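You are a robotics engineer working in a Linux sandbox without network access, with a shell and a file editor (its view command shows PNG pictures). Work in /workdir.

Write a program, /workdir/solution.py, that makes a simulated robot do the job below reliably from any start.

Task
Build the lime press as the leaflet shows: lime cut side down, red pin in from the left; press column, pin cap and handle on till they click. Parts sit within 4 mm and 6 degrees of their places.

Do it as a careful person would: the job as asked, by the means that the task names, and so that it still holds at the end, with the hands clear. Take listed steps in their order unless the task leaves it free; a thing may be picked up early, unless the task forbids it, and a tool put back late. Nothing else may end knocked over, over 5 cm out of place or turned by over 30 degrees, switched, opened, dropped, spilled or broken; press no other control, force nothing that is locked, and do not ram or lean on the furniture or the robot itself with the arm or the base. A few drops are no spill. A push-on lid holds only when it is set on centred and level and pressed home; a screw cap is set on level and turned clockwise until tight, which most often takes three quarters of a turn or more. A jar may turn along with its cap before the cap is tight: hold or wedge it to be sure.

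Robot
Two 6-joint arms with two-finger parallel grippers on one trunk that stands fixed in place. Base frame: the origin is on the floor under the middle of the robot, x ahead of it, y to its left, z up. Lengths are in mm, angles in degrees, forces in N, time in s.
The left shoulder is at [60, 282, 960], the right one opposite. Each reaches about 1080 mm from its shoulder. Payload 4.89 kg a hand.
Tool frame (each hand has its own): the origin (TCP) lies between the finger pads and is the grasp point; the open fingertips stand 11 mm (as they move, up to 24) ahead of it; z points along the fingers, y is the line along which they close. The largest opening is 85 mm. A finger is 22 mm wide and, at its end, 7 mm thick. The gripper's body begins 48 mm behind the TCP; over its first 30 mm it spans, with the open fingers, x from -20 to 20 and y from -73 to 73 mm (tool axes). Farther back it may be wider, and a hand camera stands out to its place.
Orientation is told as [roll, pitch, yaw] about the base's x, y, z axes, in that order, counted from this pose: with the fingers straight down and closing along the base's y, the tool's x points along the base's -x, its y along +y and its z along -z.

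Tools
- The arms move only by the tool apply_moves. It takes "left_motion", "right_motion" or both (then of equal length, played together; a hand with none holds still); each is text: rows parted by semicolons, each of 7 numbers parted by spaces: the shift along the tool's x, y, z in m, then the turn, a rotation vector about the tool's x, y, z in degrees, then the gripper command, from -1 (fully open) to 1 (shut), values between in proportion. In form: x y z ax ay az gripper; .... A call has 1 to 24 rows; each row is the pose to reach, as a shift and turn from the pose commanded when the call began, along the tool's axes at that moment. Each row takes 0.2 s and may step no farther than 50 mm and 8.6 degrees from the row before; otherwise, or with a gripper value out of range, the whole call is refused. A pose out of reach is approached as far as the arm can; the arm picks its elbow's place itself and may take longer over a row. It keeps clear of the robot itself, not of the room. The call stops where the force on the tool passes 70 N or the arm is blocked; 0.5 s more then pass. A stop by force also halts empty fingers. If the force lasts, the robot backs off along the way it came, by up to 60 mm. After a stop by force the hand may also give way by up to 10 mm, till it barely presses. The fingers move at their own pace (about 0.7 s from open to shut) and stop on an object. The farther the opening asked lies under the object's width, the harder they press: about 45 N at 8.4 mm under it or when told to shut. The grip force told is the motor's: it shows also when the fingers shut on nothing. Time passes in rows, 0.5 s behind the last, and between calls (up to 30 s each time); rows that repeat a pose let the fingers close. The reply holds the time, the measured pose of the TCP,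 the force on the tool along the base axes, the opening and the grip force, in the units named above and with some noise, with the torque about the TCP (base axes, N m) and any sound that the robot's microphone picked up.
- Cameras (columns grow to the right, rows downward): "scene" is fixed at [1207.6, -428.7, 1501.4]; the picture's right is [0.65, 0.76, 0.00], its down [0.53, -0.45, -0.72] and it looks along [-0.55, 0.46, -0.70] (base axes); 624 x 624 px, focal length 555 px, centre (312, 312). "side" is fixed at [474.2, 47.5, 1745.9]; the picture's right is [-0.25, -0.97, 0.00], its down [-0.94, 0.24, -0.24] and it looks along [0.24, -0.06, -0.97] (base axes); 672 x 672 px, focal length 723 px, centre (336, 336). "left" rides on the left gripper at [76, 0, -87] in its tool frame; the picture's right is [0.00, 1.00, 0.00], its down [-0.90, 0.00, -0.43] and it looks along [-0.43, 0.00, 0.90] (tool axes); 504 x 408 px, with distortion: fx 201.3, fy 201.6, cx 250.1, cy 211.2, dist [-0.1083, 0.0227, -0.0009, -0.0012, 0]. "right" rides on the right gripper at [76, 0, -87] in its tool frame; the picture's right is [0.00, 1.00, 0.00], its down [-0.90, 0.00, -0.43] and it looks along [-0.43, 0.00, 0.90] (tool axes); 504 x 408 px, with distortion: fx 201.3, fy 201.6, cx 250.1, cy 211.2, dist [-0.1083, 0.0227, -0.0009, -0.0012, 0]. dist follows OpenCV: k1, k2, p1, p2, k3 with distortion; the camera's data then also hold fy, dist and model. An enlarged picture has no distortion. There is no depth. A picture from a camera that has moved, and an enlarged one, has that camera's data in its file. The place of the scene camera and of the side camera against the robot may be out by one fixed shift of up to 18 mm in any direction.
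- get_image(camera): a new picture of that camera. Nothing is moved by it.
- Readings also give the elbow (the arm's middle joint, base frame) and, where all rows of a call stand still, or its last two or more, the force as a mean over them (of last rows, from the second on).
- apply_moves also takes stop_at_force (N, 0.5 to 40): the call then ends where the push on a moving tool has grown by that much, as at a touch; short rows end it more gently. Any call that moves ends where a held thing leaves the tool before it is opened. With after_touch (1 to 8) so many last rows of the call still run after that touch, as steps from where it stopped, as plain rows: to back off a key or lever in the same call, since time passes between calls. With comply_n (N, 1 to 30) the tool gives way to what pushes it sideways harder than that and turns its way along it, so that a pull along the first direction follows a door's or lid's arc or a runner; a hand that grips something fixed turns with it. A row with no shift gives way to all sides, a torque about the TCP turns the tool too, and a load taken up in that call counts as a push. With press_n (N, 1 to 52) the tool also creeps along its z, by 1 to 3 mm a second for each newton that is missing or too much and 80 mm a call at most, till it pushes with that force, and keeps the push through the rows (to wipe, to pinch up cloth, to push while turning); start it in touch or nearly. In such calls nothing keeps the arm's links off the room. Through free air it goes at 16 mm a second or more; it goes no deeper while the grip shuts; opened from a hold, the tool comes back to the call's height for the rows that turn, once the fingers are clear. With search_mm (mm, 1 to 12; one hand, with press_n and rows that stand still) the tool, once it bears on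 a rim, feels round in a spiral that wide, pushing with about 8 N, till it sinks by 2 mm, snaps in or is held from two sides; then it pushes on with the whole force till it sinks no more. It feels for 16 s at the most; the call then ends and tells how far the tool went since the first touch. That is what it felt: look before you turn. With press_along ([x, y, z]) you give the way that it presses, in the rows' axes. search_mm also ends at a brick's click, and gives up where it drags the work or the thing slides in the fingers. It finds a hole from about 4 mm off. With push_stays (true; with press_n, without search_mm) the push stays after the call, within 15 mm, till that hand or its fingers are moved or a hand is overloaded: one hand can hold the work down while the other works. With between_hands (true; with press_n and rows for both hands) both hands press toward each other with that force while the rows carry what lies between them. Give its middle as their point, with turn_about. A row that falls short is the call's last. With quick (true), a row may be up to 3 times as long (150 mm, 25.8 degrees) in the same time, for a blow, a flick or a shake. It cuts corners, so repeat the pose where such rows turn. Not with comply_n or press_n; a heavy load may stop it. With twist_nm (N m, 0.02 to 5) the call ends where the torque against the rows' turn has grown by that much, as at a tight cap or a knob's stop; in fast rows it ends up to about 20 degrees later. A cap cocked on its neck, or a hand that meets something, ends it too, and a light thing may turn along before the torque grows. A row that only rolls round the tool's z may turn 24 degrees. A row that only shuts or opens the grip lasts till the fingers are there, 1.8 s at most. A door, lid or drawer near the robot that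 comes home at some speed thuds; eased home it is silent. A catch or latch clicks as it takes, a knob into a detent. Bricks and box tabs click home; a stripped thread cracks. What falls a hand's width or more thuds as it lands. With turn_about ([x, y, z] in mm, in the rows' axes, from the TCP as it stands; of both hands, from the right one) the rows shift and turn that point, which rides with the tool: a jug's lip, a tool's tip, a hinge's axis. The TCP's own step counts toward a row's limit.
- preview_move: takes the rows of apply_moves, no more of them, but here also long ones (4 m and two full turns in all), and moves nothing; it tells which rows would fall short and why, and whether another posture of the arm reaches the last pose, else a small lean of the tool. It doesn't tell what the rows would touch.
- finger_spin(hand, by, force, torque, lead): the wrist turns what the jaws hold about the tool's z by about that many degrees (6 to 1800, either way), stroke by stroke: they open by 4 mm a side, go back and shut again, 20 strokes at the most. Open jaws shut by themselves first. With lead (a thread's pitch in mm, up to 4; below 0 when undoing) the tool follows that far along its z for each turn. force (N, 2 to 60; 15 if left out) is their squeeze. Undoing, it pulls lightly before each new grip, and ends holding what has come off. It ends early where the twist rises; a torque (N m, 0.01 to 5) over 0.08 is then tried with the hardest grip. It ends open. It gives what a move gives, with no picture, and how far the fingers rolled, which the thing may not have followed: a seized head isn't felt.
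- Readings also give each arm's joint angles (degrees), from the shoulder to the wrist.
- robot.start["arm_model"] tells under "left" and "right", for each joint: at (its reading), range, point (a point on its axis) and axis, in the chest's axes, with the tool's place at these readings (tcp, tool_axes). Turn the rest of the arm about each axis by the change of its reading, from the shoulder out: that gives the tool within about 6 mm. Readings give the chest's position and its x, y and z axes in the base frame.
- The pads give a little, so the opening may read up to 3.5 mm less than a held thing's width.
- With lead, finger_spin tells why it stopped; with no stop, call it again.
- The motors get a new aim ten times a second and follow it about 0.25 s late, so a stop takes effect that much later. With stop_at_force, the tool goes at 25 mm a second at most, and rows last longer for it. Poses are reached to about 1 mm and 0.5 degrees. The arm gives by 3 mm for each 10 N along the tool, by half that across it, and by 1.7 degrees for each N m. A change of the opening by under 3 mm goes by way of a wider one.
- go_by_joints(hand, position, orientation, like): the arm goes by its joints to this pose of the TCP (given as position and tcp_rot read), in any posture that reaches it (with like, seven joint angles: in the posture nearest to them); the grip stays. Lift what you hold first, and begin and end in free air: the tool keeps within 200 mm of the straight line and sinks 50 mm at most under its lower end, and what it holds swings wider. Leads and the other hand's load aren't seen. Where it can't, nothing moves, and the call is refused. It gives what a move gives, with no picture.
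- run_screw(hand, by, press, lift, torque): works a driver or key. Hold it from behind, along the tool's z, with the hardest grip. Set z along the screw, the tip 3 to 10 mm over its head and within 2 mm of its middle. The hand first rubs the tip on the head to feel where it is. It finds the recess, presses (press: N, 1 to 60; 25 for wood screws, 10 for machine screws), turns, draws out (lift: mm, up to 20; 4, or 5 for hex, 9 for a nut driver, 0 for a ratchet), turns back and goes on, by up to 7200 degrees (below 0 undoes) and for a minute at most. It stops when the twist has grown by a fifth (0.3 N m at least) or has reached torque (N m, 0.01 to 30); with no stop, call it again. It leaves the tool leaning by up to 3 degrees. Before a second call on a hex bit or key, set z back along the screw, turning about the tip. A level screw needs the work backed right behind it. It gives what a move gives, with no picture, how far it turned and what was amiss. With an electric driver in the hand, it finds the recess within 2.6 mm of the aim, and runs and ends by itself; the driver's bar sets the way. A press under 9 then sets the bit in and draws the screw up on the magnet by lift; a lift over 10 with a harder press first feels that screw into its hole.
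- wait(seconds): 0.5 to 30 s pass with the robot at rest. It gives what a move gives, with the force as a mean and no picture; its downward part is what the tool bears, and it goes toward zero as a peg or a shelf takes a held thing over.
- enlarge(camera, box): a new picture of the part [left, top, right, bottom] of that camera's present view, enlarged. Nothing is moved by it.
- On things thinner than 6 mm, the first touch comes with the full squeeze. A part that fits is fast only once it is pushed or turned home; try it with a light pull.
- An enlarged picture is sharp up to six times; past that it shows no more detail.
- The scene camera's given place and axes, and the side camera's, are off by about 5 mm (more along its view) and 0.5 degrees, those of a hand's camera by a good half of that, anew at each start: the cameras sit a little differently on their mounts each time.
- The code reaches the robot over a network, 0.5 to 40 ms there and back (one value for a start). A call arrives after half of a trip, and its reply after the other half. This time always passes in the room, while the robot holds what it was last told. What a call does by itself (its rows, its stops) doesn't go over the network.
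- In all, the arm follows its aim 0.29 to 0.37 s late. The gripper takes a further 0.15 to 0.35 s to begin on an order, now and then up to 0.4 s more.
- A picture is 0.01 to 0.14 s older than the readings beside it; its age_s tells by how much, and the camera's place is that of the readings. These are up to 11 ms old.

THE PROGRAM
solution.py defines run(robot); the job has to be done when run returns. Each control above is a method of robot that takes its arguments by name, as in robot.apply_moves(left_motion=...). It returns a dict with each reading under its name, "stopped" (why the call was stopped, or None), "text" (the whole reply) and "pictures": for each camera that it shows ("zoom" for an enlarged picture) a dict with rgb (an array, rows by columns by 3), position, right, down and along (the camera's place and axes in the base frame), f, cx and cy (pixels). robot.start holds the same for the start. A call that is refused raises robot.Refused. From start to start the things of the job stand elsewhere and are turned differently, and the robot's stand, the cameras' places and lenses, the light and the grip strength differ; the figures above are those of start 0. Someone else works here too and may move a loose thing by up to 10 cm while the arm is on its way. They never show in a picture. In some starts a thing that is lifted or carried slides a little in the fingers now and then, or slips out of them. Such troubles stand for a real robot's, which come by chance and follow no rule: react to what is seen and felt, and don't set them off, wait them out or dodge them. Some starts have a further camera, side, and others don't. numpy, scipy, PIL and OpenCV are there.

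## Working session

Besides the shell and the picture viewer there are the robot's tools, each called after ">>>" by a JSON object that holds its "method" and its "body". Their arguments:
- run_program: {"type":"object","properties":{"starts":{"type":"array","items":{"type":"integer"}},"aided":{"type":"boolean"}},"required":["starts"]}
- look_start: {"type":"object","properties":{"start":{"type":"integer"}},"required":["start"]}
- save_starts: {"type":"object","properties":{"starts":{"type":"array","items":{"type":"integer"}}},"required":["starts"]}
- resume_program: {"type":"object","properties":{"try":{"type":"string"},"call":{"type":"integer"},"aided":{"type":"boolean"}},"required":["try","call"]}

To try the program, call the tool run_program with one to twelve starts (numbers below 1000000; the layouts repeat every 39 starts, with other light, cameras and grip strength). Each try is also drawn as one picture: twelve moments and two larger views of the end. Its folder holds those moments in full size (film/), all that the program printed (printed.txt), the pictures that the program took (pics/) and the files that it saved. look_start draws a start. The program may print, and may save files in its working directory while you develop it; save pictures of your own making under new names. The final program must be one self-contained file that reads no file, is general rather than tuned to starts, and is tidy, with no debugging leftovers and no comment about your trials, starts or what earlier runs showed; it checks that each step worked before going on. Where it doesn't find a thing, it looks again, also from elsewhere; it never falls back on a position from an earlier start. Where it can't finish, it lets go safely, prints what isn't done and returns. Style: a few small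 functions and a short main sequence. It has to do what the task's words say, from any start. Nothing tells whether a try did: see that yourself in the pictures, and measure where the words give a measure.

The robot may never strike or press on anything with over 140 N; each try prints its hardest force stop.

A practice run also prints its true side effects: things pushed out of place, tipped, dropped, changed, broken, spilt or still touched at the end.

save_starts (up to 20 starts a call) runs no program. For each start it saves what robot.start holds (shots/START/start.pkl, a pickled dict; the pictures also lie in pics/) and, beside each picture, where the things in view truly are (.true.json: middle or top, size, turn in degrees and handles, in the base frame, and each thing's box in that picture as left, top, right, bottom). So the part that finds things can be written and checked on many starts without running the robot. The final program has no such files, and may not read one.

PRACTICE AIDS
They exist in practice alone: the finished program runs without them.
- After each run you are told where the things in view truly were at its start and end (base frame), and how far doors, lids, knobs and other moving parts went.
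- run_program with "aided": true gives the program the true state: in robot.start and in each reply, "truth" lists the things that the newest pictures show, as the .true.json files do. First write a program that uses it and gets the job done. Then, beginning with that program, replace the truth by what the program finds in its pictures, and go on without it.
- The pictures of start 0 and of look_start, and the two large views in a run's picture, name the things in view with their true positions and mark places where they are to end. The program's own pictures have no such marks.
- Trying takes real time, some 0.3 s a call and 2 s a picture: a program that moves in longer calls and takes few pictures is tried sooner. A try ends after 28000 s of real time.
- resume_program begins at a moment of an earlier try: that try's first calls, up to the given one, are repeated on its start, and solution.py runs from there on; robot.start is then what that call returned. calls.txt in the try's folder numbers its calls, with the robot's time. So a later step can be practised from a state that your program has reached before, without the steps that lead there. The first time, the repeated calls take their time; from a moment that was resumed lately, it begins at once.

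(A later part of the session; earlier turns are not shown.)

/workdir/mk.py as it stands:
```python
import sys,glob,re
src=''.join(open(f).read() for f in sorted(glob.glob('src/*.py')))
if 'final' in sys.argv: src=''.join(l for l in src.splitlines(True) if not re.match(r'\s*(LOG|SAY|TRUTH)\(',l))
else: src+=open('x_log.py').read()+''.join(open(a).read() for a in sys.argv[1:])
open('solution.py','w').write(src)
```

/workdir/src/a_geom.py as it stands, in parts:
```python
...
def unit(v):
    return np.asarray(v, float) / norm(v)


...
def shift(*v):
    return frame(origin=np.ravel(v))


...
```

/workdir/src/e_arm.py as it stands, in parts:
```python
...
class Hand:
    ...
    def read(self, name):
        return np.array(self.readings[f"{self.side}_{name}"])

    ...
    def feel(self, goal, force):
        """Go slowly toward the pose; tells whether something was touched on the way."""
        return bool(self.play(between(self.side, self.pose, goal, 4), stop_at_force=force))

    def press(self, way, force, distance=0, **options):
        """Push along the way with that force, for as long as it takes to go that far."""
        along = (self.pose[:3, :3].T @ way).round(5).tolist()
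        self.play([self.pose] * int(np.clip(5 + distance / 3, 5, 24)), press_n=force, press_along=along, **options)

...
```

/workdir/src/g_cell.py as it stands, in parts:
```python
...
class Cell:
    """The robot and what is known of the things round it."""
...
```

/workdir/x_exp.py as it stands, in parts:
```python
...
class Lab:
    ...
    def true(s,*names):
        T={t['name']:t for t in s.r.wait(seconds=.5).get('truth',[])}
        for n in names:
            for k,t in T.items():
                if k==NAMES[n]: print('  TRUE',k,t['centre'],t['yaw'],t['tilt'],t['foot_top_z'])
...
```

```bash
cd /workdir && for r in 016_start38 025_start38; do echo == $r; grep -n -i -A12 "pick.*cap\|cap.*pick" runs/$r/printed.txt | cut -c1-260 | head -40; done; grep -n -i "cap" runs/016_start38/printed.txt | head -20 | cut -c1-250; cat > tv.py <<'EOF'
import sys,pickle,numpy as np
V=pickle.load(open(f'runs/{sys.argv[1]}/views.pkl','rb'))
names=sys.argv[4:]
for v in V:
    if float(sys.argv[2])<=v['clock']<=float(sys.argv[3]):
        print('%.0f'%v['clock'],v['name'],' | '.join('%s %s y%s t%s'%(k[-6:],t['centre'],t['yaw'],t['tilt']) for k,t in v['truth'].items() if any(n in k for n in names)))
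EOF
python3 tv.py 028_start0 430 720 pin column; python3 tv.py 028_start38 400 520 pin column
```

```text
== 016_start38
== 025_start38
5:skip cap 0 45 [ 300.26 -282.4   952.54] [ 477.27 -135.    847.51]
431 column ot pin [817.0, 55.0, 903.0] y-10.0 t91 | column [857.0, 1.0, 818.0] y78.0 t0 | in cap [674.0, -135.0, 756.0] y88.0 t90
434 column ot pin [915.0, 39.0, 912.0] y-11.0 t90 | column [857.0, 1.0, 818.0] y78.0 t0 | in cap [674.0, -135.0, 756.0] y88.0 t90
434 pin ot pin [914.0, 39.0, 912.0] y-11.0 t90 | column [857.0, 1.0, 818.0] y78.0 t0 | in cap [674.0, -135.0, 756.0] y88.0 t90
448 pin ot pin [857.0, 4.0, 878.0] y-16.0 t89 | column [857.0, 1.0, 818.0] y78.0 t0 | in cap [674.0, -135.0, 756.0] y88.0 t90
450 pin ot pin [857.0, 4.0, 878.0] y-16.0 t89 | column [857.0, 1.0, 818.0] y78.0 t0 | in cap [674.0, -135.0, 756.0] y88.0 t90
457 cap ot pin [857.0, 4.0, 878.0] y-16.0 t89 | column [857.0, 1.0, 818.0] y78.0 t0 | in cap [674.0, -135.0, 756.0] y88.0 t90
460 cap ot pin [857.0, 4.0, 878.0] y-16.0 t89 | column [857.0, 1.0, 818.0] y78.0 t0 | in cap [674.0, -135.0, 756.0] y88.0 t90
482 column ot pin [857.0, 2.0, 879.0] y-15.0 t89 | column [857.0, 1.0, 818.0] y78.0 t0 | in cap [800.0, -29.0, 899.0] y10.0 t91
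484 column ot pin [857.0, 2.0, 879.0] y-15.0 t89 | column [857.0, 1.0, 818.0] y78.0 t0 | in cap [899.0, -48.0, 897.0] y-9.0 t90
484 cap ot pin [857.0, 2.0, 879.0] y-15.0 t89 | column [857.0, 1.0, 818.0] y78.0 t0 | in cap [899.0, -48.0, 897.0] y-9.0 t90
513 column ot pin [857.0, 2.0, 878.0] y-12.0 t90 | column [857.0, 1.0, 818.0] y78.0 t0 | in cap [900.0, -44.0, 898.0] y-10.0 t90
515 column ot pin [858.0, 2.0, 878.0] y-12.0 t90 | column [857.0, 0.0, 818.0] y78.0 t0 | in cap [800.0, -23.0, 897.0] y-7.0 t90
515 cap ot pin [858.0, 2.0, 878.0] y-12.0 t90 | column [857.0, 0.0, 818.0] y78.0 t0 | in cap [800.0, -23.0, 897.0] y-7.0 t90
552 cap ot pin [857.0, 2.0, 878.0] y-11.0 t90 | column [857.0, 1.0, 818.0] y78.0 t0 | in cap [675.0, -131.0, 756.0] y0.0 t90
555 cap ot pin [857.0, 2.0, 878.0] y-11.0 t90 | column [857.0, 1.0, 818.0] y78.0 t0 | in cap [675.0, -131.0, 756.0] y0.0 t90
578 column ot pin [857.0, 2.0, 879.0] y-11.0 t90 | column [857.0, 0.0, 818.0] y78.0 t0 | in cap [799.0, -26.0, 899.0] y-6.0 t90
580 column ot pin [857.0, 2.0, 879.0] y-11.0 t90 | column [857.0, 0.0, 818.0] y78.0 t0 | in cap [898.0, -48.0, 900.0] y2.0 t90
580 cap ot pin [857.0, 2.0, 879.0] y-11.0 t90 | column [857.0, 0.0, 818.0] y78.0 t0 | in cap [898.0, -48.0, 900.0] y2.0 t90
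611 column ot pin [858.0, 1.0, 878.0] y-11.0 t90 | column [857.0, 0.0, 818.0] y78.0 t0 | in cap [899.0, -46.0, 897.0] y0.0 t90
613 column ot pin [858.0, 1.0, 878.0] y-11.0 t90 | column [857.0, 0.0, 818.0] y78.0 t0 | in cap [801.0, -23.0, 900.0] y1.0 t90
613 cap ot pin [858.0, 1.0, 878.0] y-11.0 t90 | column [857.0, 0.0, 818.0] y78.0 t0 | in cap [801.0, -23.0, 900.0] y0.0 t90
649 cap ot pin [858.0, 1.0, 878.0] y-12.0 t90 | column [857.0, 0.0, 818.0] y78.0 t0 | in cap [676.0, -130.0, 756.0] y0.0 t90
650 cap ot pin [858.0, 1.0, 878.0] y-12.0 t90 | column [857.0, 0.0, 818.0] y78.0 t0 | in cap [676.0, -130.0, 756.0] y0.0 t90
673 column ot pin [858.0, 1.0, 879.0] y-11.0 t90 | column [857.0, 0.0, 818.0] y78.0 t0 | in cap [802.0, -26.0, 900.0] y165.0 t90
676 column ot pin [858.0, 1.0, 878.0] y-11.0 t90 | column [857.0, 0.0, 818.0] y78.0 t0 | in cap [896.0, -48.0, 899.0] y170.0 t90
676 cap ot pin [858.0, 1.0, 878.0] y-11.0 t90 | column [857.0, 0.0, 818.0] y78.0 t0 | in cap [896.0, -48.0, 899.0] y171.0 t90
412 pin ot pin [712.0, 17.0, 878.0] y-97.0 t90 | column [712.0, 16.0, 818.0] y-95.0 t0 | in cap [524.0, -135.0, 756.0] y88.0 t90
414 pin ot pin [712.0, 17.0, 878.0] y-97.0 t90 | column [712.0, 16.0, 818.0] y-95.0 t0 | in cap [524.0, -135.0, 756.0] y88.0 t90
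422 cap ot pin [712.0, 17.0, 878.0] y-97.0 t90 | column [712.0, 16.0, 818.0] y-95.0 t0 | in cap [524.0, -135.0, 756.0] y88.0 t90
424 cap ot pin [712.0, 17.0, 878.0] y-97.0 t90 | column [712.0, 16.0, 818.0] y-95.0 t0 | in cap [524.0, -135.0, 756.0] y88.0 t90
447 column ot pin [712.0, 17.0, 879.0] y-14.0 t90 | column [712.0, 16.0, 818.0] y-95.0 t0 | in cap [657.0, -16.0, 900.0] y155.0 t90
451 column ot pin [712.0, 17.0, 879.0] y-13.0 t90 | column [712.0, 16.0, 818.0] y-95.0 t0 | in cap [758.0, -26.0, 898.0] y180.0 t90
451 cap ot pin [712.0, 17.0, 879.0] y-13.0 t90 | column [712.0, 16.0, 818.0] y-95.0 t0 | in cap [758.0, -26.0, 898.0] y179.0 t90
490 column ot pin [712.0, 17.0, 879.0] y-59.0 t89 | column [712.0, 16.0, 818.0] y-96.0 t0 | in cap [661.0, -16.0, 897.0] y85.0 t92
492 column ot pin [712.0, 17.0, 879.0] y-58.0 t89 | column [712.0, 16.0, 818.0] y-96.0 t0 | in cap [757.0, -26.0, 897.0] y85.0 t92
492 cap ot pin [712.0, 17.0, 879.0] y-58.0 t89 | column [712.0, 16.0, 818.0] y-96.0 t0 | in cap [757.0, -26.0, 897.0] y85.0 t92
515 cap ot pin [712.0, 17.0, 878.0] y-7.0 t90 | column [712.0, 15.0, 818.0] y-96.0 t0 | in cap [709.0, -8.0, 878.0] y-7.0 t90
517 cap ot pin [712.0, 17.0, 878.0] y-7.0 t90 | column [712.0, 15.0, 818.0] y-96.0 t0 | in cap [709.0, -8.0, 878.0] y-7.0 t90
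```

```bash
cd /workdir && grep -c "snap" runs/*/printed.txt | grep -v ":0"; for f in $(grep -l "snap" runs/0[012]*/printed.txt); do echo == $f; grep -n -B7 -A3 "snap" $f | cut -c1-230 | tail -32; done 2>/dev/null | tail -90
```

```text
runs/009_start0/printed.txt:1
runs/015_start38/printed.txt:1
runs/019_start38/printed.txt:1
runs/020_start38/printed.txt:1
runs/022_start38/printed.txt:1
runs/023_start38/printed.txt:1
runs/024_start38/printed.txt:1
runs/025_start38/printed.txt:3
14-  see column [-0.63  0.36 -0.69 -0.08  0.18  0.07] 0.52
15-  TRUE press column [712.0, 16.0, 818.0] -95.0 0 [746.0, 891.0]
== runs/019_start38/printed.txt
3-  held vs plan [ 0.41  0.    0.27 -0.2   0.2  -0.06]
4-shut l t 117.8 [607.0, 249.8, 779.0] [0.2, -0.1, 0.1] F [-0.6, -0.3, 0.4] T [0.03, -0.03, 0.05] gap 38.9 28.7  []
5-lift l t 119.2 [606.7, 249.7, 828.8] [0.2, -0.2, 0.1] F [0.1, 0.4, -1.7] T [-0.02, -0.03, 0.0] gap 38.9 28.4  []
6-  see bracket [ 0.37  0.58  0.33 -0.17 -0.03 -0.07] 0.66
7-  held bracket [ 0.33  0.59  0.4  -0.   -0.45 -0.05] 0.54
8-  target column [ 0.31 -0.14 -0.25  0.07  0.02  0.1 ] 0.50
9-  off pre [-0.45  3.   70.89  0.01 -0.05  0.19]
10:press6 1.6s l t 127.0 [711.7, 18.8, 924.6] [-0.1, 0.1, -5.2] F [0.4, -0.8, 0.0] T [-0.04, -0.06, 0.01] gap 38.9 28.7 stopped in row 4 (left hand): it sank and bears again, or is held from two sides; the comm ['the left tool wen
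11-  off  [-0.26  2.82 70.79 -0.29 -0.35  0.09]
12-  see bracket [ 0.82 -2.41 -2.1  -1.19  0.21 -1.15] 0.08
13-[  0.57   0.4  143.71  -1.48  -0.14  -1.07]
== runs/020_start38/printed.txt
4-shut l t 114.5 [607.7, 249.9, 779.4] [0.1, 0.0, 0.1] F [0.3, -0.5, 1.3] T [0.08, 0.13, 0.01] gap 38.7 28.5  []
5-lift l t 116.0 [608.1, 250.7, 828.9] [0.0, 0.0, 0.1] F [0.1, -0.6, -0.1] T [0.0, -0.06, -0.02] gap 38.7 28.7  []
6-  see bracket [ 0.57  0.42 -0.02  0.09 -0.16 -0.02] 0.65
7-  held bracket [ 0.49  0.73  0.32  0.08 -0.35 -0.09] 0.54
8-  target column [ 0.49 -0.22  0.29  0.07  0.05 -0.02] 0.49
9-  settled 2 [-0.05 -0.14  0.83]
10-  off pre [-0.32  1.38 71.17  0.1   0.13  0.16]
11:feel l t 127.2 [712.3, 16.0, 885.1] [0.0, 0.3, -5.4] F [3.5, -3.7, -3.9] T [-0.05, -0.13, -0.03] gap 38.7 29.0 stopped in row 12 (left hand): the force on the tool changed by as much as was asked; the  ['heard: snap']
12-  off  [-0.09  0.36 30.26 -0.1  -0.17 -0.04]
13-press6 12.1s l t 139.3 [712.8, 15.7, 856.2] [0.4, 0.6, -5.4] F [-0.3, -0.8, -0.2] T [-0.04, -0.05, -0.04] gap 38.7 27.9 stopped in row 4 (left hand): it sank and bears again, or is held from two sides; the comm ['the left tool 
14-  off  [ 0.37  0.36  1.37  0.3   0.13 -0.04]
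== runs/022_start38/printed.txt
7-  settled 2 [-0.27  0.23 -0.18]
8-feel l t 25.6 [712.5, 15.6, 867.6] [0.3, 0.0, -5.2] F [0.6, 0.3, -2.6] T [-0.07, 0.01, -0.02] gap 30.3 28.3 stopped in row 5 (left hand): the force on the tool changed by as much as was asked; the c []
9-  off  [ 0.77  0.   10.58  0.1  -0.2   0.36]
10-press4 1.7s l t 27.3 [712.2, 15.7, 860.0] [0.3, 0.0, -5.2] F [0.2, 0.3, -3.0] T [0.01, -0.01, 0.0] gap 30.3 28.6  []
11-  off  [ 0.46  0.07  2.98  0.1  -0.2   0.36]
12-press4 1.7s l t 29.0 [712.2, 15.8, 858.9] [0.2, -0.1, -5.2] F [-0.1, -0.2, 3.3] T [-0.06, -0.05, -0.02] gap 30.3 28.3  []
13-  off  [ 0.65 -0.02  1.88  0.   -0.3   0.36]
14:press8 1.7s l t 30.7 [711.8, 15.7, 857.9] [0.2, 0.0, -5.2] F [-1.1, 0.5, 5.8] T [-0.08, 0.04, -0.01] gap 30.3 28.1  ['heard: snap']
15-  off  [ 0.07 -0.16  0.88  0.   -0.2   0.36]
16-press12 1.7s l t 32.4 [711.8, 15.7, 857.9] [0.2, 0.0, -5.2] F [-0.6, 2.2, 9.2] T [-0.11, 0.08, 0.02] gap 30.3 28.1  []
17-  off  [ 0.07 -0.16  0.88  0.   -0.2   0.36]
== runs/023_start38/printed.txt
6-  see column [-0.1  -0.21  0.58 -0.15  0.33 -0.47] 0.47
7-  held column tool-frame change [ 1.13  0.61 -0.88  0.25 -0.28  0.54] 0.46
8-  target base [-0.12 -0.08 -0.01  0.1   0.15  0.  ] 0.61
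9-  settled 1 [ 0.03 -0.09  0.23]
10-  off pre [ 0.11 -0.04 13.77 -0.08 -0.1   0.15]
11-feel l t 27.6 [711.6, 15.6, 857.6] [0.2, 0.5, -95.2] F [-0.9, -0.3, -2.9] T [0.0, 0.01, -0.01] gap 29.8 28.5 stopped in row 4 (left hand): the force on the tool changed by as much as was asked; the c []
12-  off  [ 0.11  0.14  1.07 -0.18 -0.1   0.15]
13:press20 1.7s l t 29.3 [711.7, 15.9, 856.4] [0.2, 0.6, -95.2] F [-4.9, 5.5, 17.5] T [0.02, 0.22, 0.0] gap 29.8 28.6  ['heard: snap']
14-  off  [ 0.18  0.64  0.37 -0.08 -0.1   0.15]
15-Traceback (most recent call last):
16-  File "<frozen runpy>", line 203, in _run_module_as_main
== runs/024_start38/printed.txt
6-  see column [ 0.15  0.67  0.96  0.01  0.25 -0.24] 0.43
7-  held column tool-frame change [ 0.84  1.04 -0.74  0.32  0.16  0.54] 0.51
8-  target base [ 0.3   0.47 -0.68  0.1   0.18 -0.48] 0.62
9-  settled 1 [-0.26 -0.07  0.06]
10-  off pre [ 0.33 -0.15 13.94 -0.13 -0.06 -0.23]
11-feel l t 28.2 [711.9, 16.0, 858.0] [0.1, -0.1, -95.1] F [-0.1, 0.7, -2.8] T [0.0, -0.02, -0.02] gap 29.8 28.9 stopped in row 4 (left hand): the force on the tool changed by as much as was asked; the c []
12-  off  [ 0.46 -0.06  0.84 -0.13 -0.06 -0.23]
13:press20 1.7s l t 29.9 [711.9, 16.5, 857.0] [0.2, -0.2, -95.1] F [-5.6, 4.2, 16.6] T [0.0, 0.21, -0.05] gap 29.8 28.3  ['heard: snap']
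14-  off  [ 0.61  0.24  0.35 -0.23 -0.17 -0.23]
15-press3 1.7s l t 31.6 [711.9, 16.5, 857.0] [0.2, -0.2, -95.1] F [-3.2, 3.1, -0.1] T [-0.11, -0.1, -0.02] gap 29.8 28.9  []
16-  see base [ 0.04  0.07  0.17  0.    0.   -0.22] 0.59
== runs/025_start38/printed.txt
6-  see column [ 0.59  0.11  0.08 -0.07 -0.13 -0.98] 0.27
7-  held column tool-frame change [ 0.56  0.93 -0.37  0.38 -0.12  0.48] 0.50
8-  target base [ 0.24  0.38 -0.42  0.08  0.18 -0.4 ] 0.59
9-  settled 3 [0.05 0.1  0.01]
10-  off pre [-0.48  0.1  13.99  0.1   0.2   0.13]
11-feel l t 28.4 [711.9, 15.8, 858.4] [0.2, 0.0, -94.8] F [0.6, -0.6, -2.5] T [0.05, 0.0, -0.01] gap 30.1 28.3 stopped in row 4 (left hand): the force on the tool changed by as much as was asked; the c []
12-  off  [ 0.53 -0.06  0.69 -0.1  -0.1   0.13]
13:press20 1.7s l t 30.1 [711.5, 16.3, 857.1] [0.3, -0.1, -94.8] F [-6.0, 3.6, 18.3] T [-0.05, 0.17, -0.05] gap 30.1 28.9  ['heard: snap']
14-  off  [ 0.29  0.2  -0.11 -0.2  -0.2   0.13]
15-press3 1.7s l t 31.8 [711.5, 16.3, 857.1] [0.3, -0.2, -94.8] F [-0.9, 0.2, 0.4] T [-0.05, -0.04, 0.03] gap 30.1 29.2  []
16-  see base [ 0.1   0.3   0.06  0.    0.   -0.26] 0.59
--
157-  see handle [ 0.97 -0.35 -2.31  0.19  1.86  0.11] 0.56
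158-  held handle tool-frame change [-1.72 -0.76  1.2  -0.16  1.76 -0.  ] 0.54
159-  target lever [-0.57  0.17 -0.29 -0.   -0.03  0.17] 0.20
160-  settled 0 [-0.69 -0.33 -0.08]
161-  off pre [-28.38   0.7   -0.14   0.39   0.13   0.14]
162-feel r t 339.5 [554.3, 24.6, 899.7] [15.1, -3.3, -4.9] F [0.0, 0.6, -0.1] T [-0.01, 0.05, 0.02] gap 23.7 28.9 stopped in row 5 (right hand): the force on the tool changed by as much as was asked; the  []
163-  off  [-19.18   0.42  -0.64   0.4    0.23   0.12]
164:press8 7.7s r t 347.2 [613.8, 19.1, 901.0] [15.0, -2.3, -4.8] F [-3.1, -0.2, -1.0] T [0.01, 0.15, 0.02] gap 23.7 28.9 stopped in row 4 (right hand): it sank and bears again, or is held from two sides; the com ['the right tool 
165-  off  [40.24 -0.43 -1.66  0.3   1.22 -0.05]
166-  TRUE lever handle [616.0, 24.0, 883.0] -94.0 91 [868.0, 899.0]
167-  TRUE press lever [694.0, 18.0, 881.0] -95.0 91 [865.0, 897.0]
168:L l t 347.2 [716.2, 71.3, 895.1] [0.2, -43.3, -95.1] F [0.6, -0.1, 0.0] T [0.03, 0.0, -0.01] gap 22.0 28.9 stopped in row 4 (right hand): it sank and bears again, or is held from two sides; the com ['the right tool went since 
169-press20 2.9s r t 350.1 [616.6, 19.3, 902.0] [14.9, -1.9, -4.9] F [-17.7, -0.7, 3.1] T [-0.05, 0.21, -0.07] gap 23.7 28.8  []
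170-L l t 350.1 [716.0, 71.4, 895.6] [0.3, -43.3, -95.1] F [1.2, 0.4, 1.3] T [-0.02, -0.01, 0.03] gap 22.0 28.9  []
171-  TRUE lever handle [618.0, 24.0, 885.0] -95.0 91 [870.0, 899.0]
```

```bash
cd /workdir && python3 - <<'EOF'
import glob,json,pickle
for d in sorted(glob.glob('shots/*'),key=lambda s:int(s.split('/')[-1])):
    T={}
    for f in glob.glob(d+'/pics/*.true.json'):
        j=json.load(open(f)); j=j if isinstance(j,list) else j.get('things',j)
        for t in j: T[t['name']]=t
    g=lambda n:T.get(n,{}).get('yaw')
    print(d.split('/')[-1],'base',g('press base'),'tray',g('left press parts tray'),'col',g('press column'),end=' | ')
EOF
```

```text
0 base -101.0 tray -90.0 col 52.0 | 1 base 76.0 tray -90.0 col -176.0 | 2 base -92.0 tray -90.0 col -7.0 | 3 base 75.0 tray None col -169.0 | 4 base -93.0 tray -90.0 col 58.0 | 5 base -75.0 tray -90.0 col 31.0 | 6 base -92.0 tray -90.0 col -58.0 | 7 base -102.0 tray -90.0 col -90.0 | 8 base -98.0 tray -90.0 col 56.0 | 9 base -85.0 tray -88.0 col -176.0 | 10 base -99.0 tray -90.0 col -178.0 | 11 base 111.0 tray -90.0 col 140.0 | 12 base -86.0 tray -90.0 col 42.0 | 13 base -80.0 tray -90.0 col -93.0 | 14 base -96.0 tray -90.0 col -74.0 | 15 base -97.0 tray -90.0 col -17.0 | 16 base -95.0 tray -90.0 col -144.0 | 17 base -90.0 tray -90.0 col -102.0 | 18 base -87.0 tray -90.0 col 91.0 | 19 base 73.0 tray -90.0 col 35.0 | 20 base -86.0 tray -90.0 col 176.0 | 21 base -92.0 tray -90.0 col 41.0 | 22 base 81.0 tray -90.0 col 168.0 | 23 base -90.0 tray -90.0 col -75.0 | 24 base -86.0 tray -90.0 col -45.0 | 25 base -86.0 tray -90.0 col 5.0 | 26 base -95.0 tray -90.0 col -176.0 | 27 base -77.0 tray -90.0 col 121.0 | 28 base -87.0 tray -90.0 col 92.0 | 29 base -88.0 tray -90.0 col -47.0 | 30 base 102.0 tray -90.0 col 129.0 |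 31 base 89.0 tray -90.0 col 88.0 | 32 base 93.0 tray -90.0 col 63.0 | 33 base -101.0 tray None col 67.0 | 34 base -95.0 tray -90.0 col -136.0 | 35 base -90.0 tray -90.0 col -170.0 | 36 base -89.0 tray -90.0 col -175.0 | 37 base -98.0 tray -90.0 col -96.0 | 38 base -95.0 tray -90.0 col -83.0 | 39 base -101.0 tray -90.0 col 52.0 | 
```

```bash
cd /workdir && sed -n 112,156p runs/025_start38/printed.txt | cut -c1-420; sed -n 164p runs/025_start38/printed.txt
```

```text
at l t 261.8 [553.0, 199.6, 772.3] [0.4, -28.1, -90.0] F [0.4, 0.3, -0.7] T [0.02, 0.01, -0.01] gap 33.9 0.1  []
  held vs plan [ 0.   -0.86  0.33  0.1   0.35 -0.1 ]
shut l t 263.3 [553.0, 199.6, 772.3] [0.4, -28.1, -90.0] F [1.2, -1.0, 0.1] T [0.01, 0.0, -0.03] gap 22.0 28.6  []
lift l t 264.8 [553.3, 199.6, 822.9] [0.4, -28.1, -90.0] F [0.7, 0.4, 0.4] T [-0.01, -0.01, -0.04] gap 22.0 28.8  []
  see pin [ 0.63 -0.66 -0.16  1.08 -0.02 -0.82] 0.81
  held pin tool-frame change [-10.63   0.16  11.62  -0.11  15.06  -0.15] 0.54
  target column [ 0.78  0.63  0.47 -0.03 -0.16  0.19] 0.45
  settled 4 [-0.18  0.48 -0.44]
  off pre [ 0.38 46.53  0.47 -0.01  0.09  0.05]
feel l t 278.2 [716.5, 71.8, 895.5] [0.2, -43.5, -95.0] F [-0.2, 4.0, 3.9] T [-0.1, 0.01, 0.02] gap 22.0 29.1  []
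  off  [-0.43 -0.97  1.5  -0.21  0.09  0.05]
  TRUE pivot pin [713.0, 32.0, 894.0] -97.0 64 [872.0, 916.0]
  TRUE press lever [655.0, 21.0, 873.0] -95.0 91 [857.0, 889.0]
  TRUE press column [712.0, 16.0, 818.0] -95.0 0 [746.0, 891.0]
SAVED pin 278.2
  see cap [ 0.31 -1.42 -0.35 -0.    0.   -1.84] 0.76
at r t 292.3 [523.7, -152.9, 773.4] [0.2, -28.2, 90.5] F [-0.4, 0.2, 0.0] T [0.01, -0.01, -0.02] gap 34.2 0.1  []
  held vs plan [ 0.    0.5  -0.56 -0.2  -0.18 -0.43]
shut r t 293.8 [523.7, -152.9, 773.4] [0.2, -28.2, 90.5] F [-0.2, -0.7, -0.4] T [-0.01, 0.01, -0.01] gap 21.6 28.9  []
lift r t 295.2 [523.5, -151.5, 822.4] [0.0, -28.2, 90.5] F [0.1, 0.3, 0.6] T [0.03, -0.04, 0.04] gap 21.6 28.6  []
  see cap [ 0.38  0.33 -0.69 -1.11  0.01  0.45] 0.77
  held cap tool-frame change [-1.67 -0.01  1.37  0.21  2.53  0.19] 0.64
  target column [-0.69  0.26 -0.13  0.03 -0.02 -0.01] 0.48
  settled 1 [-0.17  0.63 -0.18]
  off pre [  0.26 -17.71   0.03  -0.33  -0.1   -0.11]
feel r t 305.2 [707.5, -25.7, 896.1] [0.3, -30.2, 85.6] F [-0.2, -0.6, -0.8] T [-0.09, 0.0, 0.01] gap 21.6 28.9 stopped in row 5 (right hand): the force on the tool changed by as much as was asked; the  []
  off  [-0.92 -0.28  0.41 -0.43 -0.1  -0.11]
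  TRUE pin cap [709.0, -7.0, 879.0] 148.0 91 [868.0, 890.0]
  TRUE pivot pin [713.0, 32.0, 894.0] -97.0 62 [872.0, 917.0]
L l t 305.2 [716.2, 71.5, 895.1] [0.2, -43.3, -95.0] F [-0.1, -0.6, 0.3] T [0.0, 0.0, 0.01] gap 22.0 29.2 stopped in row 5 (right hand): the force on the tool changed by as much as was asked; the  []
press20 3.0s r t 308.2 [708.0, -22.1, 897.9] [0.4, -29.6, 85.6] F [-4.8, -15.8, 2.7] T [-0.27, 0.07, 0.06] gap 21.6 29.4  []
L l t 308.2 [716.4, 72.3, 896.6] [0.3, -43.4, -95.1] F [-0.5, 3.3, 2.7] T [-0.1, 0.04, 0.0] gap 22.0 28.7  []
  TRUE pin cap [709.0, -4.0, 881.0] -138.0 89 [869.0, 892.0]
  TRUE pivot pin [713.0, 33.0, 896.0] -97.0 62 [874.0, 919.0]
  TRUE press column [712.0, 18.0, 819.0] -95.0 1 [746.0, 892.0]
  TRUE press base [657.0, 21.0, 750.0] -95.0 1 [740.0, 760.0]
press2 2.9s r t 311.1 [707.8, -25.1, 896.3] [0.3, -30.3, 85.6] F [-0.4, -0.3, -0.2] T [-0.03, -0.01, 0.01] gap 21.6 28.5  []
  TRUE pin cap [708.0, -128.0, 756.0] -85.0 90 [744.0, 768.0]
  TRUE pivot pin [713.0, 32.0, 894.0] -97.0 62 [872.0, 917.0]
SAVED cap 314.1
  see handle [-0.24 -0.56 -0.18 -0.    0.    0.09] 0.54
at r t 329.1 [551.1, -186.0, 775.0] [-0.2, 0.0, 0.2] F [-0.8, 0.0, -0.7] T [0.03, -0.01, -0.04] gap 36.4 0.1  []
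  held vs plan [ 0.67  0.    0.53  0.2   0.   -0.11]
shut r t 330.6 [551.1, -186.0, 775.2] [0.2, -0.4, 0.2] F [-0.3, 0.1, 1.1] T [0.01, 0.03, 0.02] gap 23.7 28.8  []
lift r t 332.1 [550.8, -183.8, 825.4] [0.2, -0.3, 0.2] F [-0.6, 0.0, -0.3] T [-0.03, -0.01, -0.03] gap 23.7 29.3  []
press8 7.7s r t 347.2 [613.8, 19.1, 901.0] [15.0, -2.3, -4.8] F [-3.1, -0.2, -1.0] T [0.01, 0.15, 0.02] gap 23.7 28.9 stopped in row 4 (right hand): it sank and bears again, or is held from two sides; the com ['the right tool went since the first touch: [1.4, -0.1, -1.3]', 'heard: snap']
```

View /workdir/runs/028_start0/film.png

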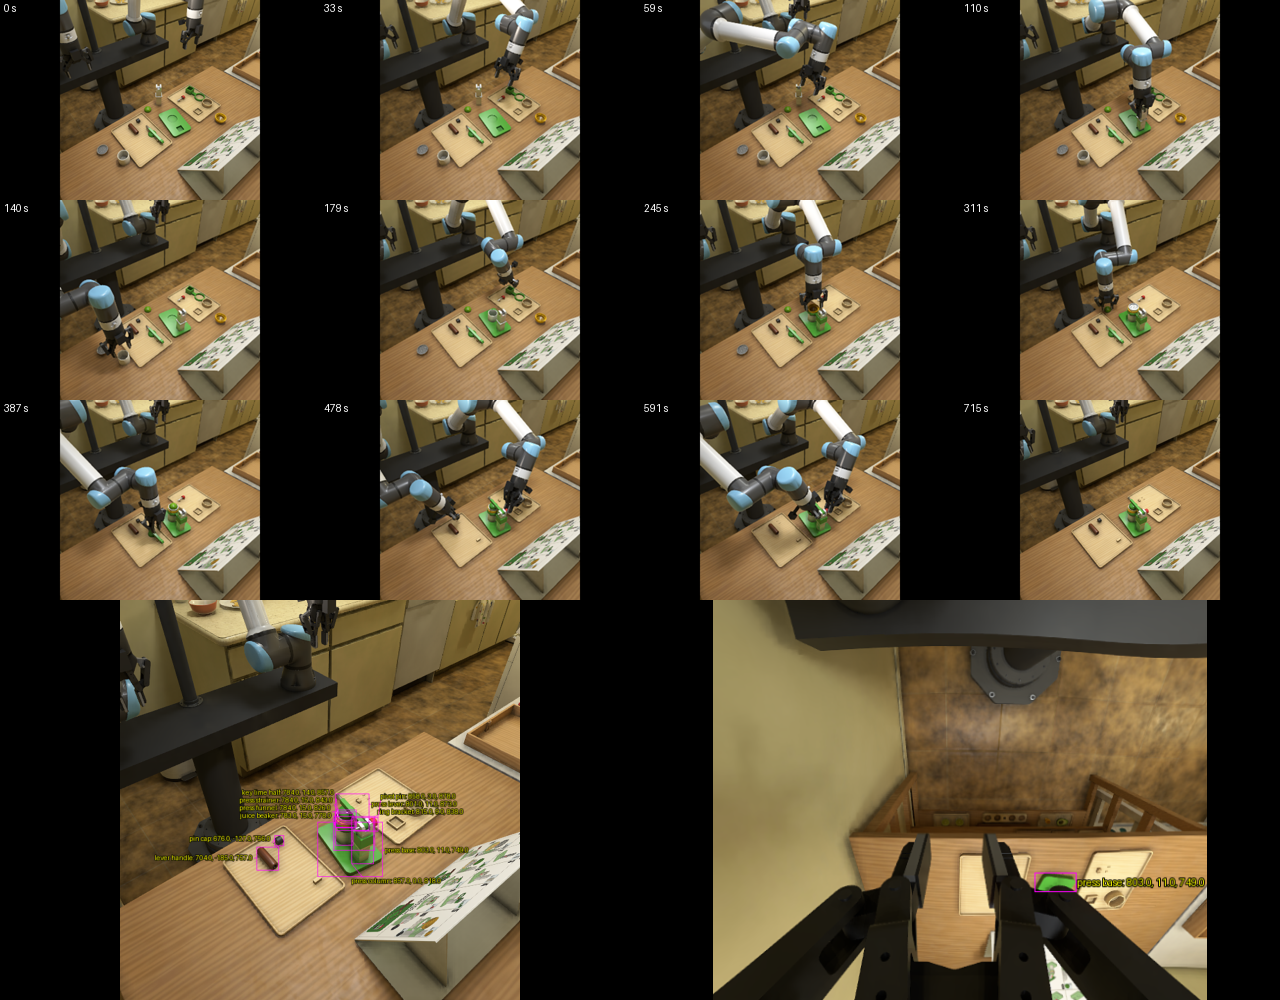

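```bash
cd /workdir && python3 - <<'EOF'
import pickle,numpy as np
V=pickle.load(open('runs/028_start0/views.pkl','rb'))
np.set_printoptions(precision=3,suppress=True)
v=V[89]; print(v['things']['column']); print(v['hands']); print(v['mounts'])
EOF
cat > e9.py <<'EOF'

def _run(robot):
    cell=Cell(robot); L,R=cell.hands['left'],cell.hands['right']; L.asked_gap=R.asked_gap=0
    way=unit((0.196,0.981,0)); ax=np.c_[np.cross(way,Z),way,Z]
    p0={h:h.pose for h in (L,R)}
    def st(tag):
        r=robot.wait(seconds=0.6); L.readings.update(r)
        t=robot.get_image(camera='scene').get('truth',[])
        print(tag,*[f"{h.side[0]} d={(h.pose-p0[h])[:3,3]@ax} F={h.read('ft_force')@ax}" for h in (L,R)],'clicked',R.clicked,L.clicked,[(x['name'][-6:],x['centre'],x['tilt']) for x in t if x['name'] in('pin cap','pivot pin','press column')])
    st('start')
    R.feel(shift(17*way)@R.pose,5); st('feel')
    R.press(way,4,12); st('p4')
    R.press(way,6); st('p6')
    R.press(way,8); st('p8')
    for f in (10,14,18,22,26,30):
        L.press(-way,f,push_stays=True); R.press(way,f+2); st('both %d'%f)
        if R.clicked or L.clicked: break
EOF
python3 mk.py e9.py
```

```text
[[  0.979   0.203   0.001 856.592]
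 [ -0.203   0.979   0.      0.845]
 [ -0.001  -0.      1.    746.078]
 [  0.      0.      0.      1.   ]]
{'left': (array([[  0.298,   0.946,   0.128, 859.7  ],
       [  0.841,  -0.196,  -0.505,  37.6  ],
       [ -0.452,   0.258,  -0.854, 894.   ],
       [  0.   ,   0.   ,   0.   ,   1.   ]]), 21.7), 'right': (array([[ -0.177,  -0.98 ,   0.093, 896.3  ],
       [ -0.868,   0.199,   0.456, -63.4  ],
       [ -0.465,  -0.   ,  -0.885, 913.1  ],
       [  0.   ,   0.   ,   0.   ,   1.   ]]), 21.7)}
{'left': array([ 1.793,  0.548,  1.377,  0.016, -0.028, -0.07 ]), 'right': array([ 1.654, -1.52 ,  9.096,  0.49 , -0.228,  0.25 ])}
```

>>> {"method": "resume_program", "body": {"try": "028_start0", "call": 304, "aided": true}}

```text
start 0: the program ran to its end; ended at 527 s after 38 calls; force stops 0; side effects: lp cap is still touched; picture: runs/029_start0/film.png
truly, at the start (base frame, mm): press base middle [803.0, 11.0, 749.0], turned -101.0 degrees; juice beaker middle [814.0, -309.0, 766.0], turned -137.0 degrees; ring bracket middle [732.0, 260.0, 762.0], turned 98.0 degrees; press funnel middle [952.0, 211.0, 756.0], turned -95.0 degrees; press strainer middle [706.0, -361.0, 748.0], turned -83.0 degrees; key lime half middle [635.0, -40.0, 751.0], turned -61.0 degrees; press lever middle [801.0, -125.0, 759.0], turned -90.0 degrees; pivot pin middle [702.0, 161.0, 756.0], turned 90.0 degrees; press column middle [638.0, 41.0, 812.0], turned 52.0 degrees; pin cap middle [674.0, -135.0, 756.0], turned 92.0 degrees; lever handle middle [702.0, -185.0, 757.0], turned -90.0 degrees; left press parts tray middle [762.0, 210.0, 754.0], turned -90.0 degrees; right press parts tray middle [762.0, -180.0, 748.0], turned -90.0 degrees
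truly, at the end (base frame, mm): press base middle [803.0, 12.0, 749.0], turned -101.0 degrees; juice beaker middle [784.0, 15.0, 778.0], turned -148.0 degrees; ring bracket middle [814.0, 9.0, 838.0], turned -101.0 degrees; press funnel middle [952.0, 211.0, 756.0], turned -95.0 degrees; press strainer middle [784.0, 16.0, 812.0], turned -33.0 degrees; key lime half middle [635.0, -40.0, 751.0], turned -61.0 degrees; press lever middle [803.0, -152.0, 759.0], turned -91.0 degrees; pivot pin middle [702.0, 161.0, 756.0], turned 90.0 degrees; press column middle [857.0, 1.0, 818.0], turned 79.0 degrees; pin cap middle [856.0, -22.0, 876.0], turned 147.0 degrees; lever handle middle [702.0, -185.0, 757.0], turned -90.0 degrees; right press parts tray middle [762.0, -180.0, 748.0], turned -90.0 degrees; lime press leaflet middle [1108.0, 45.0, 873.0], turned -93.0 degrees; left press parts tray middle [762.0, 210.0, 754.0], turned -90.0 degrees
start
l d=[-0.   0.1  0. ] F=[ 0.6 -0.2  0.6]
r d=[ 0.  -0.1  0. ] F=[ 0.7 -0.8 -0.8]
clicked
False
False
[('ot pin', [702.0, 161.0, 756.0], 90), ('column', [857.0, 1.0, 818.0], 0), ('in cap', [850.0, -36.0, 877.0], 90)]
feel
l d=[-0.   0.2  0. ] F=[-0.9  0.1  0.2]
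r d=[ 0.6 13.9 -1. ] F=[ 0.7 -0.8 -0.4]
clicked
False
False
[('ot pin', [702.0, 161.0, 756.0], 90), ('column', [857.0, 1.0, 818.0], 0), ('in cap', [854.0, -22.0, 876.0], 90)]
p4
l d=[-0.   0.1  0. ] F=[-1.   0.8  0.1]
r d=[ 0.5 14.  -1. ] F=[ 0.7 -2.9  0. ]
clicked
False
False
[('ot pin', [702.0, 161.0, 756.0], 90), ('column', [857.0, 1.0, 818.0], 0), ('in cap', [854.0, -22.0, 876.0], 90)]
p6
l d=[0.  0.  0.1] F=[ 0.1 -0.2 -0.5]
r d=[ 0.6 14.1 -0.9] F=[-1.4 -5.1  0.3]
clicked
False
False
[('ot pin', [702.0, 161.0, 756.0], 90), ('column', [857.0, 1.0, 818.0], 0), ('in cap', [854.0, -22.0, 876.0], 90)]
p8
l d=[-0.   0.1  0. ] F=[ 0.2  0.5 -0.1]
r d=[ 0.6 14.2 -0.9] F=[ 0.9 -7.   0.1]
clicked
False
False
[('ot pin', [702.0, 161.0, 756.0], 90), ('column', [857.0, 1.0, 818.0], 0), ('in cap', [854.0, -22.0, 876.0], 90)]
both 10
l d=[  0.7 -15.4   0.8] F=[-0.4 10.9  1.4]
r d=[ 1.1 14.  -1.2] F=[  0.3 -10.6  -1.3]
clicked
False
False
[('ot pin', [702.0, 161.0, 756.0], 90), ('column', [857.0, 1.0, 818.0], 0), ('in cap', [854.0, -22.0, 876.0], 90)]
both 14
l d=[  0.9 -15.5   0.7] F=[ 0.6 14.6  0.8]
r d=[ 1.2 13.8 -1.5] F=[ -0.4 -15.8  -0.8]
clicked
False
False
[('ot pin', [702.0, 161.0, 756.0], 90), ('column', [857.0, 1.0, 818.0], 0), ('in cap', [854.0, -22.0, 876.0], 90)]
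both 18
l d=[  1.2 -15.8   1.3] F=[ 1.2 17.8  1.6]
r d=[ 1.6 13.8 -1.2] F=[ -2.2 -21.   -2.2]
clicked
False
False
[('ot pin', [702.0, 161.0, 756.0], 90), ('column', [857.0, 1.0, 818.0], 0), ('in cap', [855.0, -22.0, 876.0], 90)]
both 22
l d=[  1.3 -16.2   1.5] F=[ 1.1 22.   1.9]
r d=[ 2.1 13.9 -1.5] F=[  0.3 -23.2  -2.1]
clicked
False
False
[('ot pin', [702.0, 161.0, 756.0], 90), ('column', [857.0, 1.0, 818.0], 0), ('in cap', [855.0, -22.0, 876.0], 90)]
both 26
l d=[  2.  -16.5   2.1] F=[ 0.6 27.1  0.9]
r d=[ 2.4 13.9 -1.3] F=[ -1.1 -27.1  -1.7]
clicked
False
False
[('ot pin', [702.0, 161.0, 756.0], 90), ('column', [857.0, 1.0, 818.0], 0), ('in cap', [855.0, -22.0, 876.0], 90)]
both 30
l d=[  2.7 -16.8   2.6] F=[ 1.7 28.9  1. ]
r d=[ 3.  14.1 -1.6] F=[ -1.2 -31.6  -0.9]
clicked
False
False
[('ot pin', [702.0, 161.0, 756.0], 90), ('column', [857.0, 1.0, 818.0], 0), ('in cap', [856.0, -22.0, 876.0], 90)]
clock 527 cpu 2
```

```bash
cd /workdir && python3 - <<'EOF'
import glob,json,collections
S=collections.defaultdict(collections.Counter)
for d in glob.glob('shots/*'):
    T={}
    for f in glob.glob(d+'/pics/*.true.json'):
        j=json.load(open(f)); j=j if isinstance(j,list) else j.get('things',j)
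        for t in j: T[t['name']]=t
    for n,t in T.items(): S[n][tuple(t['size'])]+=1
for n,c in S.items():
    if sum(c.values())>20: print(n,c.most_common(4))
print(T['key lime half'])
EOF
grep -n "lime" runs/028_start0/log.txt | cut -c1-160; python3 tv.py 028_start0 295 376 lime strainer | cut -c1-150;  python3 sv.py 028_start0 296 376 4
```

```text
press base [((110.0, 170.0, 18.0), 40)]
juice beaker [((49.0, 49.0, 52.0), 40)]
ring bracket [((63.0, 126.0, 34.0), 40)]
press funnel [((58.0, 58.0, 32.0), 40)]
press strainer [((50.0, 50.0, 16.0), 40)]
key lime half [((42.0, 42.0, 22.0), 40)]
press lever [((42.0, 28.0, 134.0), 40)]
pivot pin [((22.0, 22.0, 56.0), 40)]
press column [((38.0, 38.0, 145.0), 40)]
pin cap [((22.0, 22.0, 16.0), 40)]
lever handle [((24.0, 24.0, 70.0), 40)]
right press parts tray [((200.0, 260.0, 16.0), 39)]
left press parts tray [((200.0, 260.0, 28.0), 38)]
{'name': 'key lime half', 'centre': [711.0, -328.0, 751.0], 'size': [42.0, 42.0, 22.0], 'yaw': 146.0, 'tilt': 0, 'foot_top_z': [740.0, 762.0]}
15:  62 find lime [(0.44, 0.51)]
16:  62      vs truth lime [0.1 0.3 2.8]  tilt 0
94: 288 plan lime left 0.0 tilt 0
95: 301   seen lime [ 0.6 -1.1 -1.   0.4  0.1 -0. ] [0.69 0.70]
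96: 301      vs truth lime [ 0.1 -1.1  1.8]  tilt 0
97: 301 plan lime left 0.0 tilt 0
102: 316   held lime [ 0.  -0.1  0.  -0.  -0.  -0. ] [  0.5  -1.    3.8  -0.  -15.   -0. ] [0.33 0.66]
104: 331   seen lime [-1.9  0.8  3.1 -0.  -0.   0. ] [0.68 0.54]
105: 331      vs truth lime [-0.8 -1.2  1.3]  tilt 8
106:add part: the lime sits 3.7 mm and 0.0 degrees off its place
107: 333 plan lime left 0.0 tilt 2
108: 342   seen lime [ 0.  -0.7  0.8 -0.  -0.1  0. ] [0.74 0.75]
109: 342      vs truth lime [-1.1 -1.8  2.1]  tilt 8
110: 342 plan lime left 0.0 tilt 2
115: 357   held lime [-0.  -0.1 -0.  -0.   0.  -0. ] [-1.7 -0.4  2.2  0.  -5.   0. ] [0.43 0.63]
117: 374   seen lime [-0.2 -0.   0.9 -0.  -0.1 -0. ] [0.79 0.69]
118: 374      vs truth lime [ 0.3 -1.2  2.1]  tilt 1
299 lime rainer [784.0, 17.0, 843.0] y-34.0 t1 | e half [635.0, -40.0, 751.0] y-61.0 t0 | eaflet [1108.0, 45.0, 873.0] y-93.0 t0
301 lime rainer [784.0, 17.0, 843.0] y-34.0 t1 | e half [635.0, -40.0, 751.0] y-61.0 t0 | eaflet [1108.0, 45.0, 873.0] y-93.0 t0
315 strainer rainer [784.0, 17.0, 843.0] y-34.0 t1 | e half [760.0, -27.0, 886.0] y-57.0 t2 | eaflet [1108.0, 45.0, 873.0] y-93.0 t0
316 strainer rainer [784.0, 17.0, 843.0] y-34.0 t1 | e half [805.0, 62.0, 887.0] y-57.0 t2 | eaflet [1108.0, 45.0, 873.0] y-93.0 t0
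316 lime rainer [784.0, 17.0, 843.0] y-34.0 t1 | e half [805.0, 62.0, 887.0] y-57.0 t2 | eaflet [1108.0, 45.0, 873.0] y-93.0 t0
330 lime rainer [784.0, 17.0, 843.0] y-34.0 t1 | e half [783.0, 16.0, 860.0] y17.0 t8 | eaflet [1108.0, 45.0, 873.0] y-93.0 t0
331 lime rainer [784.0, 17.0, 843.0] y-34.0 t1 | e half [783.0, 16.0, 860.0] y17.0 t8 | eaflet [1108.0, 45.0, 873.0] y-93.0 t0
340 lime rainer [784.0, 17.0, 843.0] y-34.0 t1 | e half [783.0, 16.0, 860.0] y17.0 t8 | eaflet [1108.0, 45.0, 873.0] y-93.0 t0
342 lime rainer [784.0, 17.0, 843.0] y-34.0 t1 | e half [783.0, 16.0, 860.0] y17.0 t8 | eaflet [1108.0, 45.0, 873.0] y-93.0 t0
355 strainer rainer [784.0, 16.0, 843.0] y-34.0 t1 | e half [762.0, -26.0, 885.0] y18.0 t8 | eaflet [1108.0, 45.0, 873.0] y-93.0 t0
357 strainer rainer [784.0, 16.0, 843.0] y-34.0 t1 | e half [806.0, 63.0, 885.0] y18.0 t8 | eaflet [1108.0, 45.0, 873.0] y-93.0 t0
357 lime rainer [784.0, 16.0, 843.0] y-34.0 t1 | e half [806.0, 63.0, 885.0] y18.0 t8 | eaflet [1108.0, 45.0, 873.0] y-93.0 t0
372 lime rainer [783.0, 16.0, 843.0] y-35.0 t1 | e half [783.0, 16.0, 857.0] y79.0 t1 | eaflet [1108.0, 45.0, 873.0] y-93.0 t0
374 lime rainer [783.0, 16.0, 843.0] y-35.0 t1 | e half [783.0, 16.0, 857.0] y79.0 t1 | eaflet [1108.0, 45.0, 873.0] y-93.0 t0
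14 (1295, 1600, 3)
```

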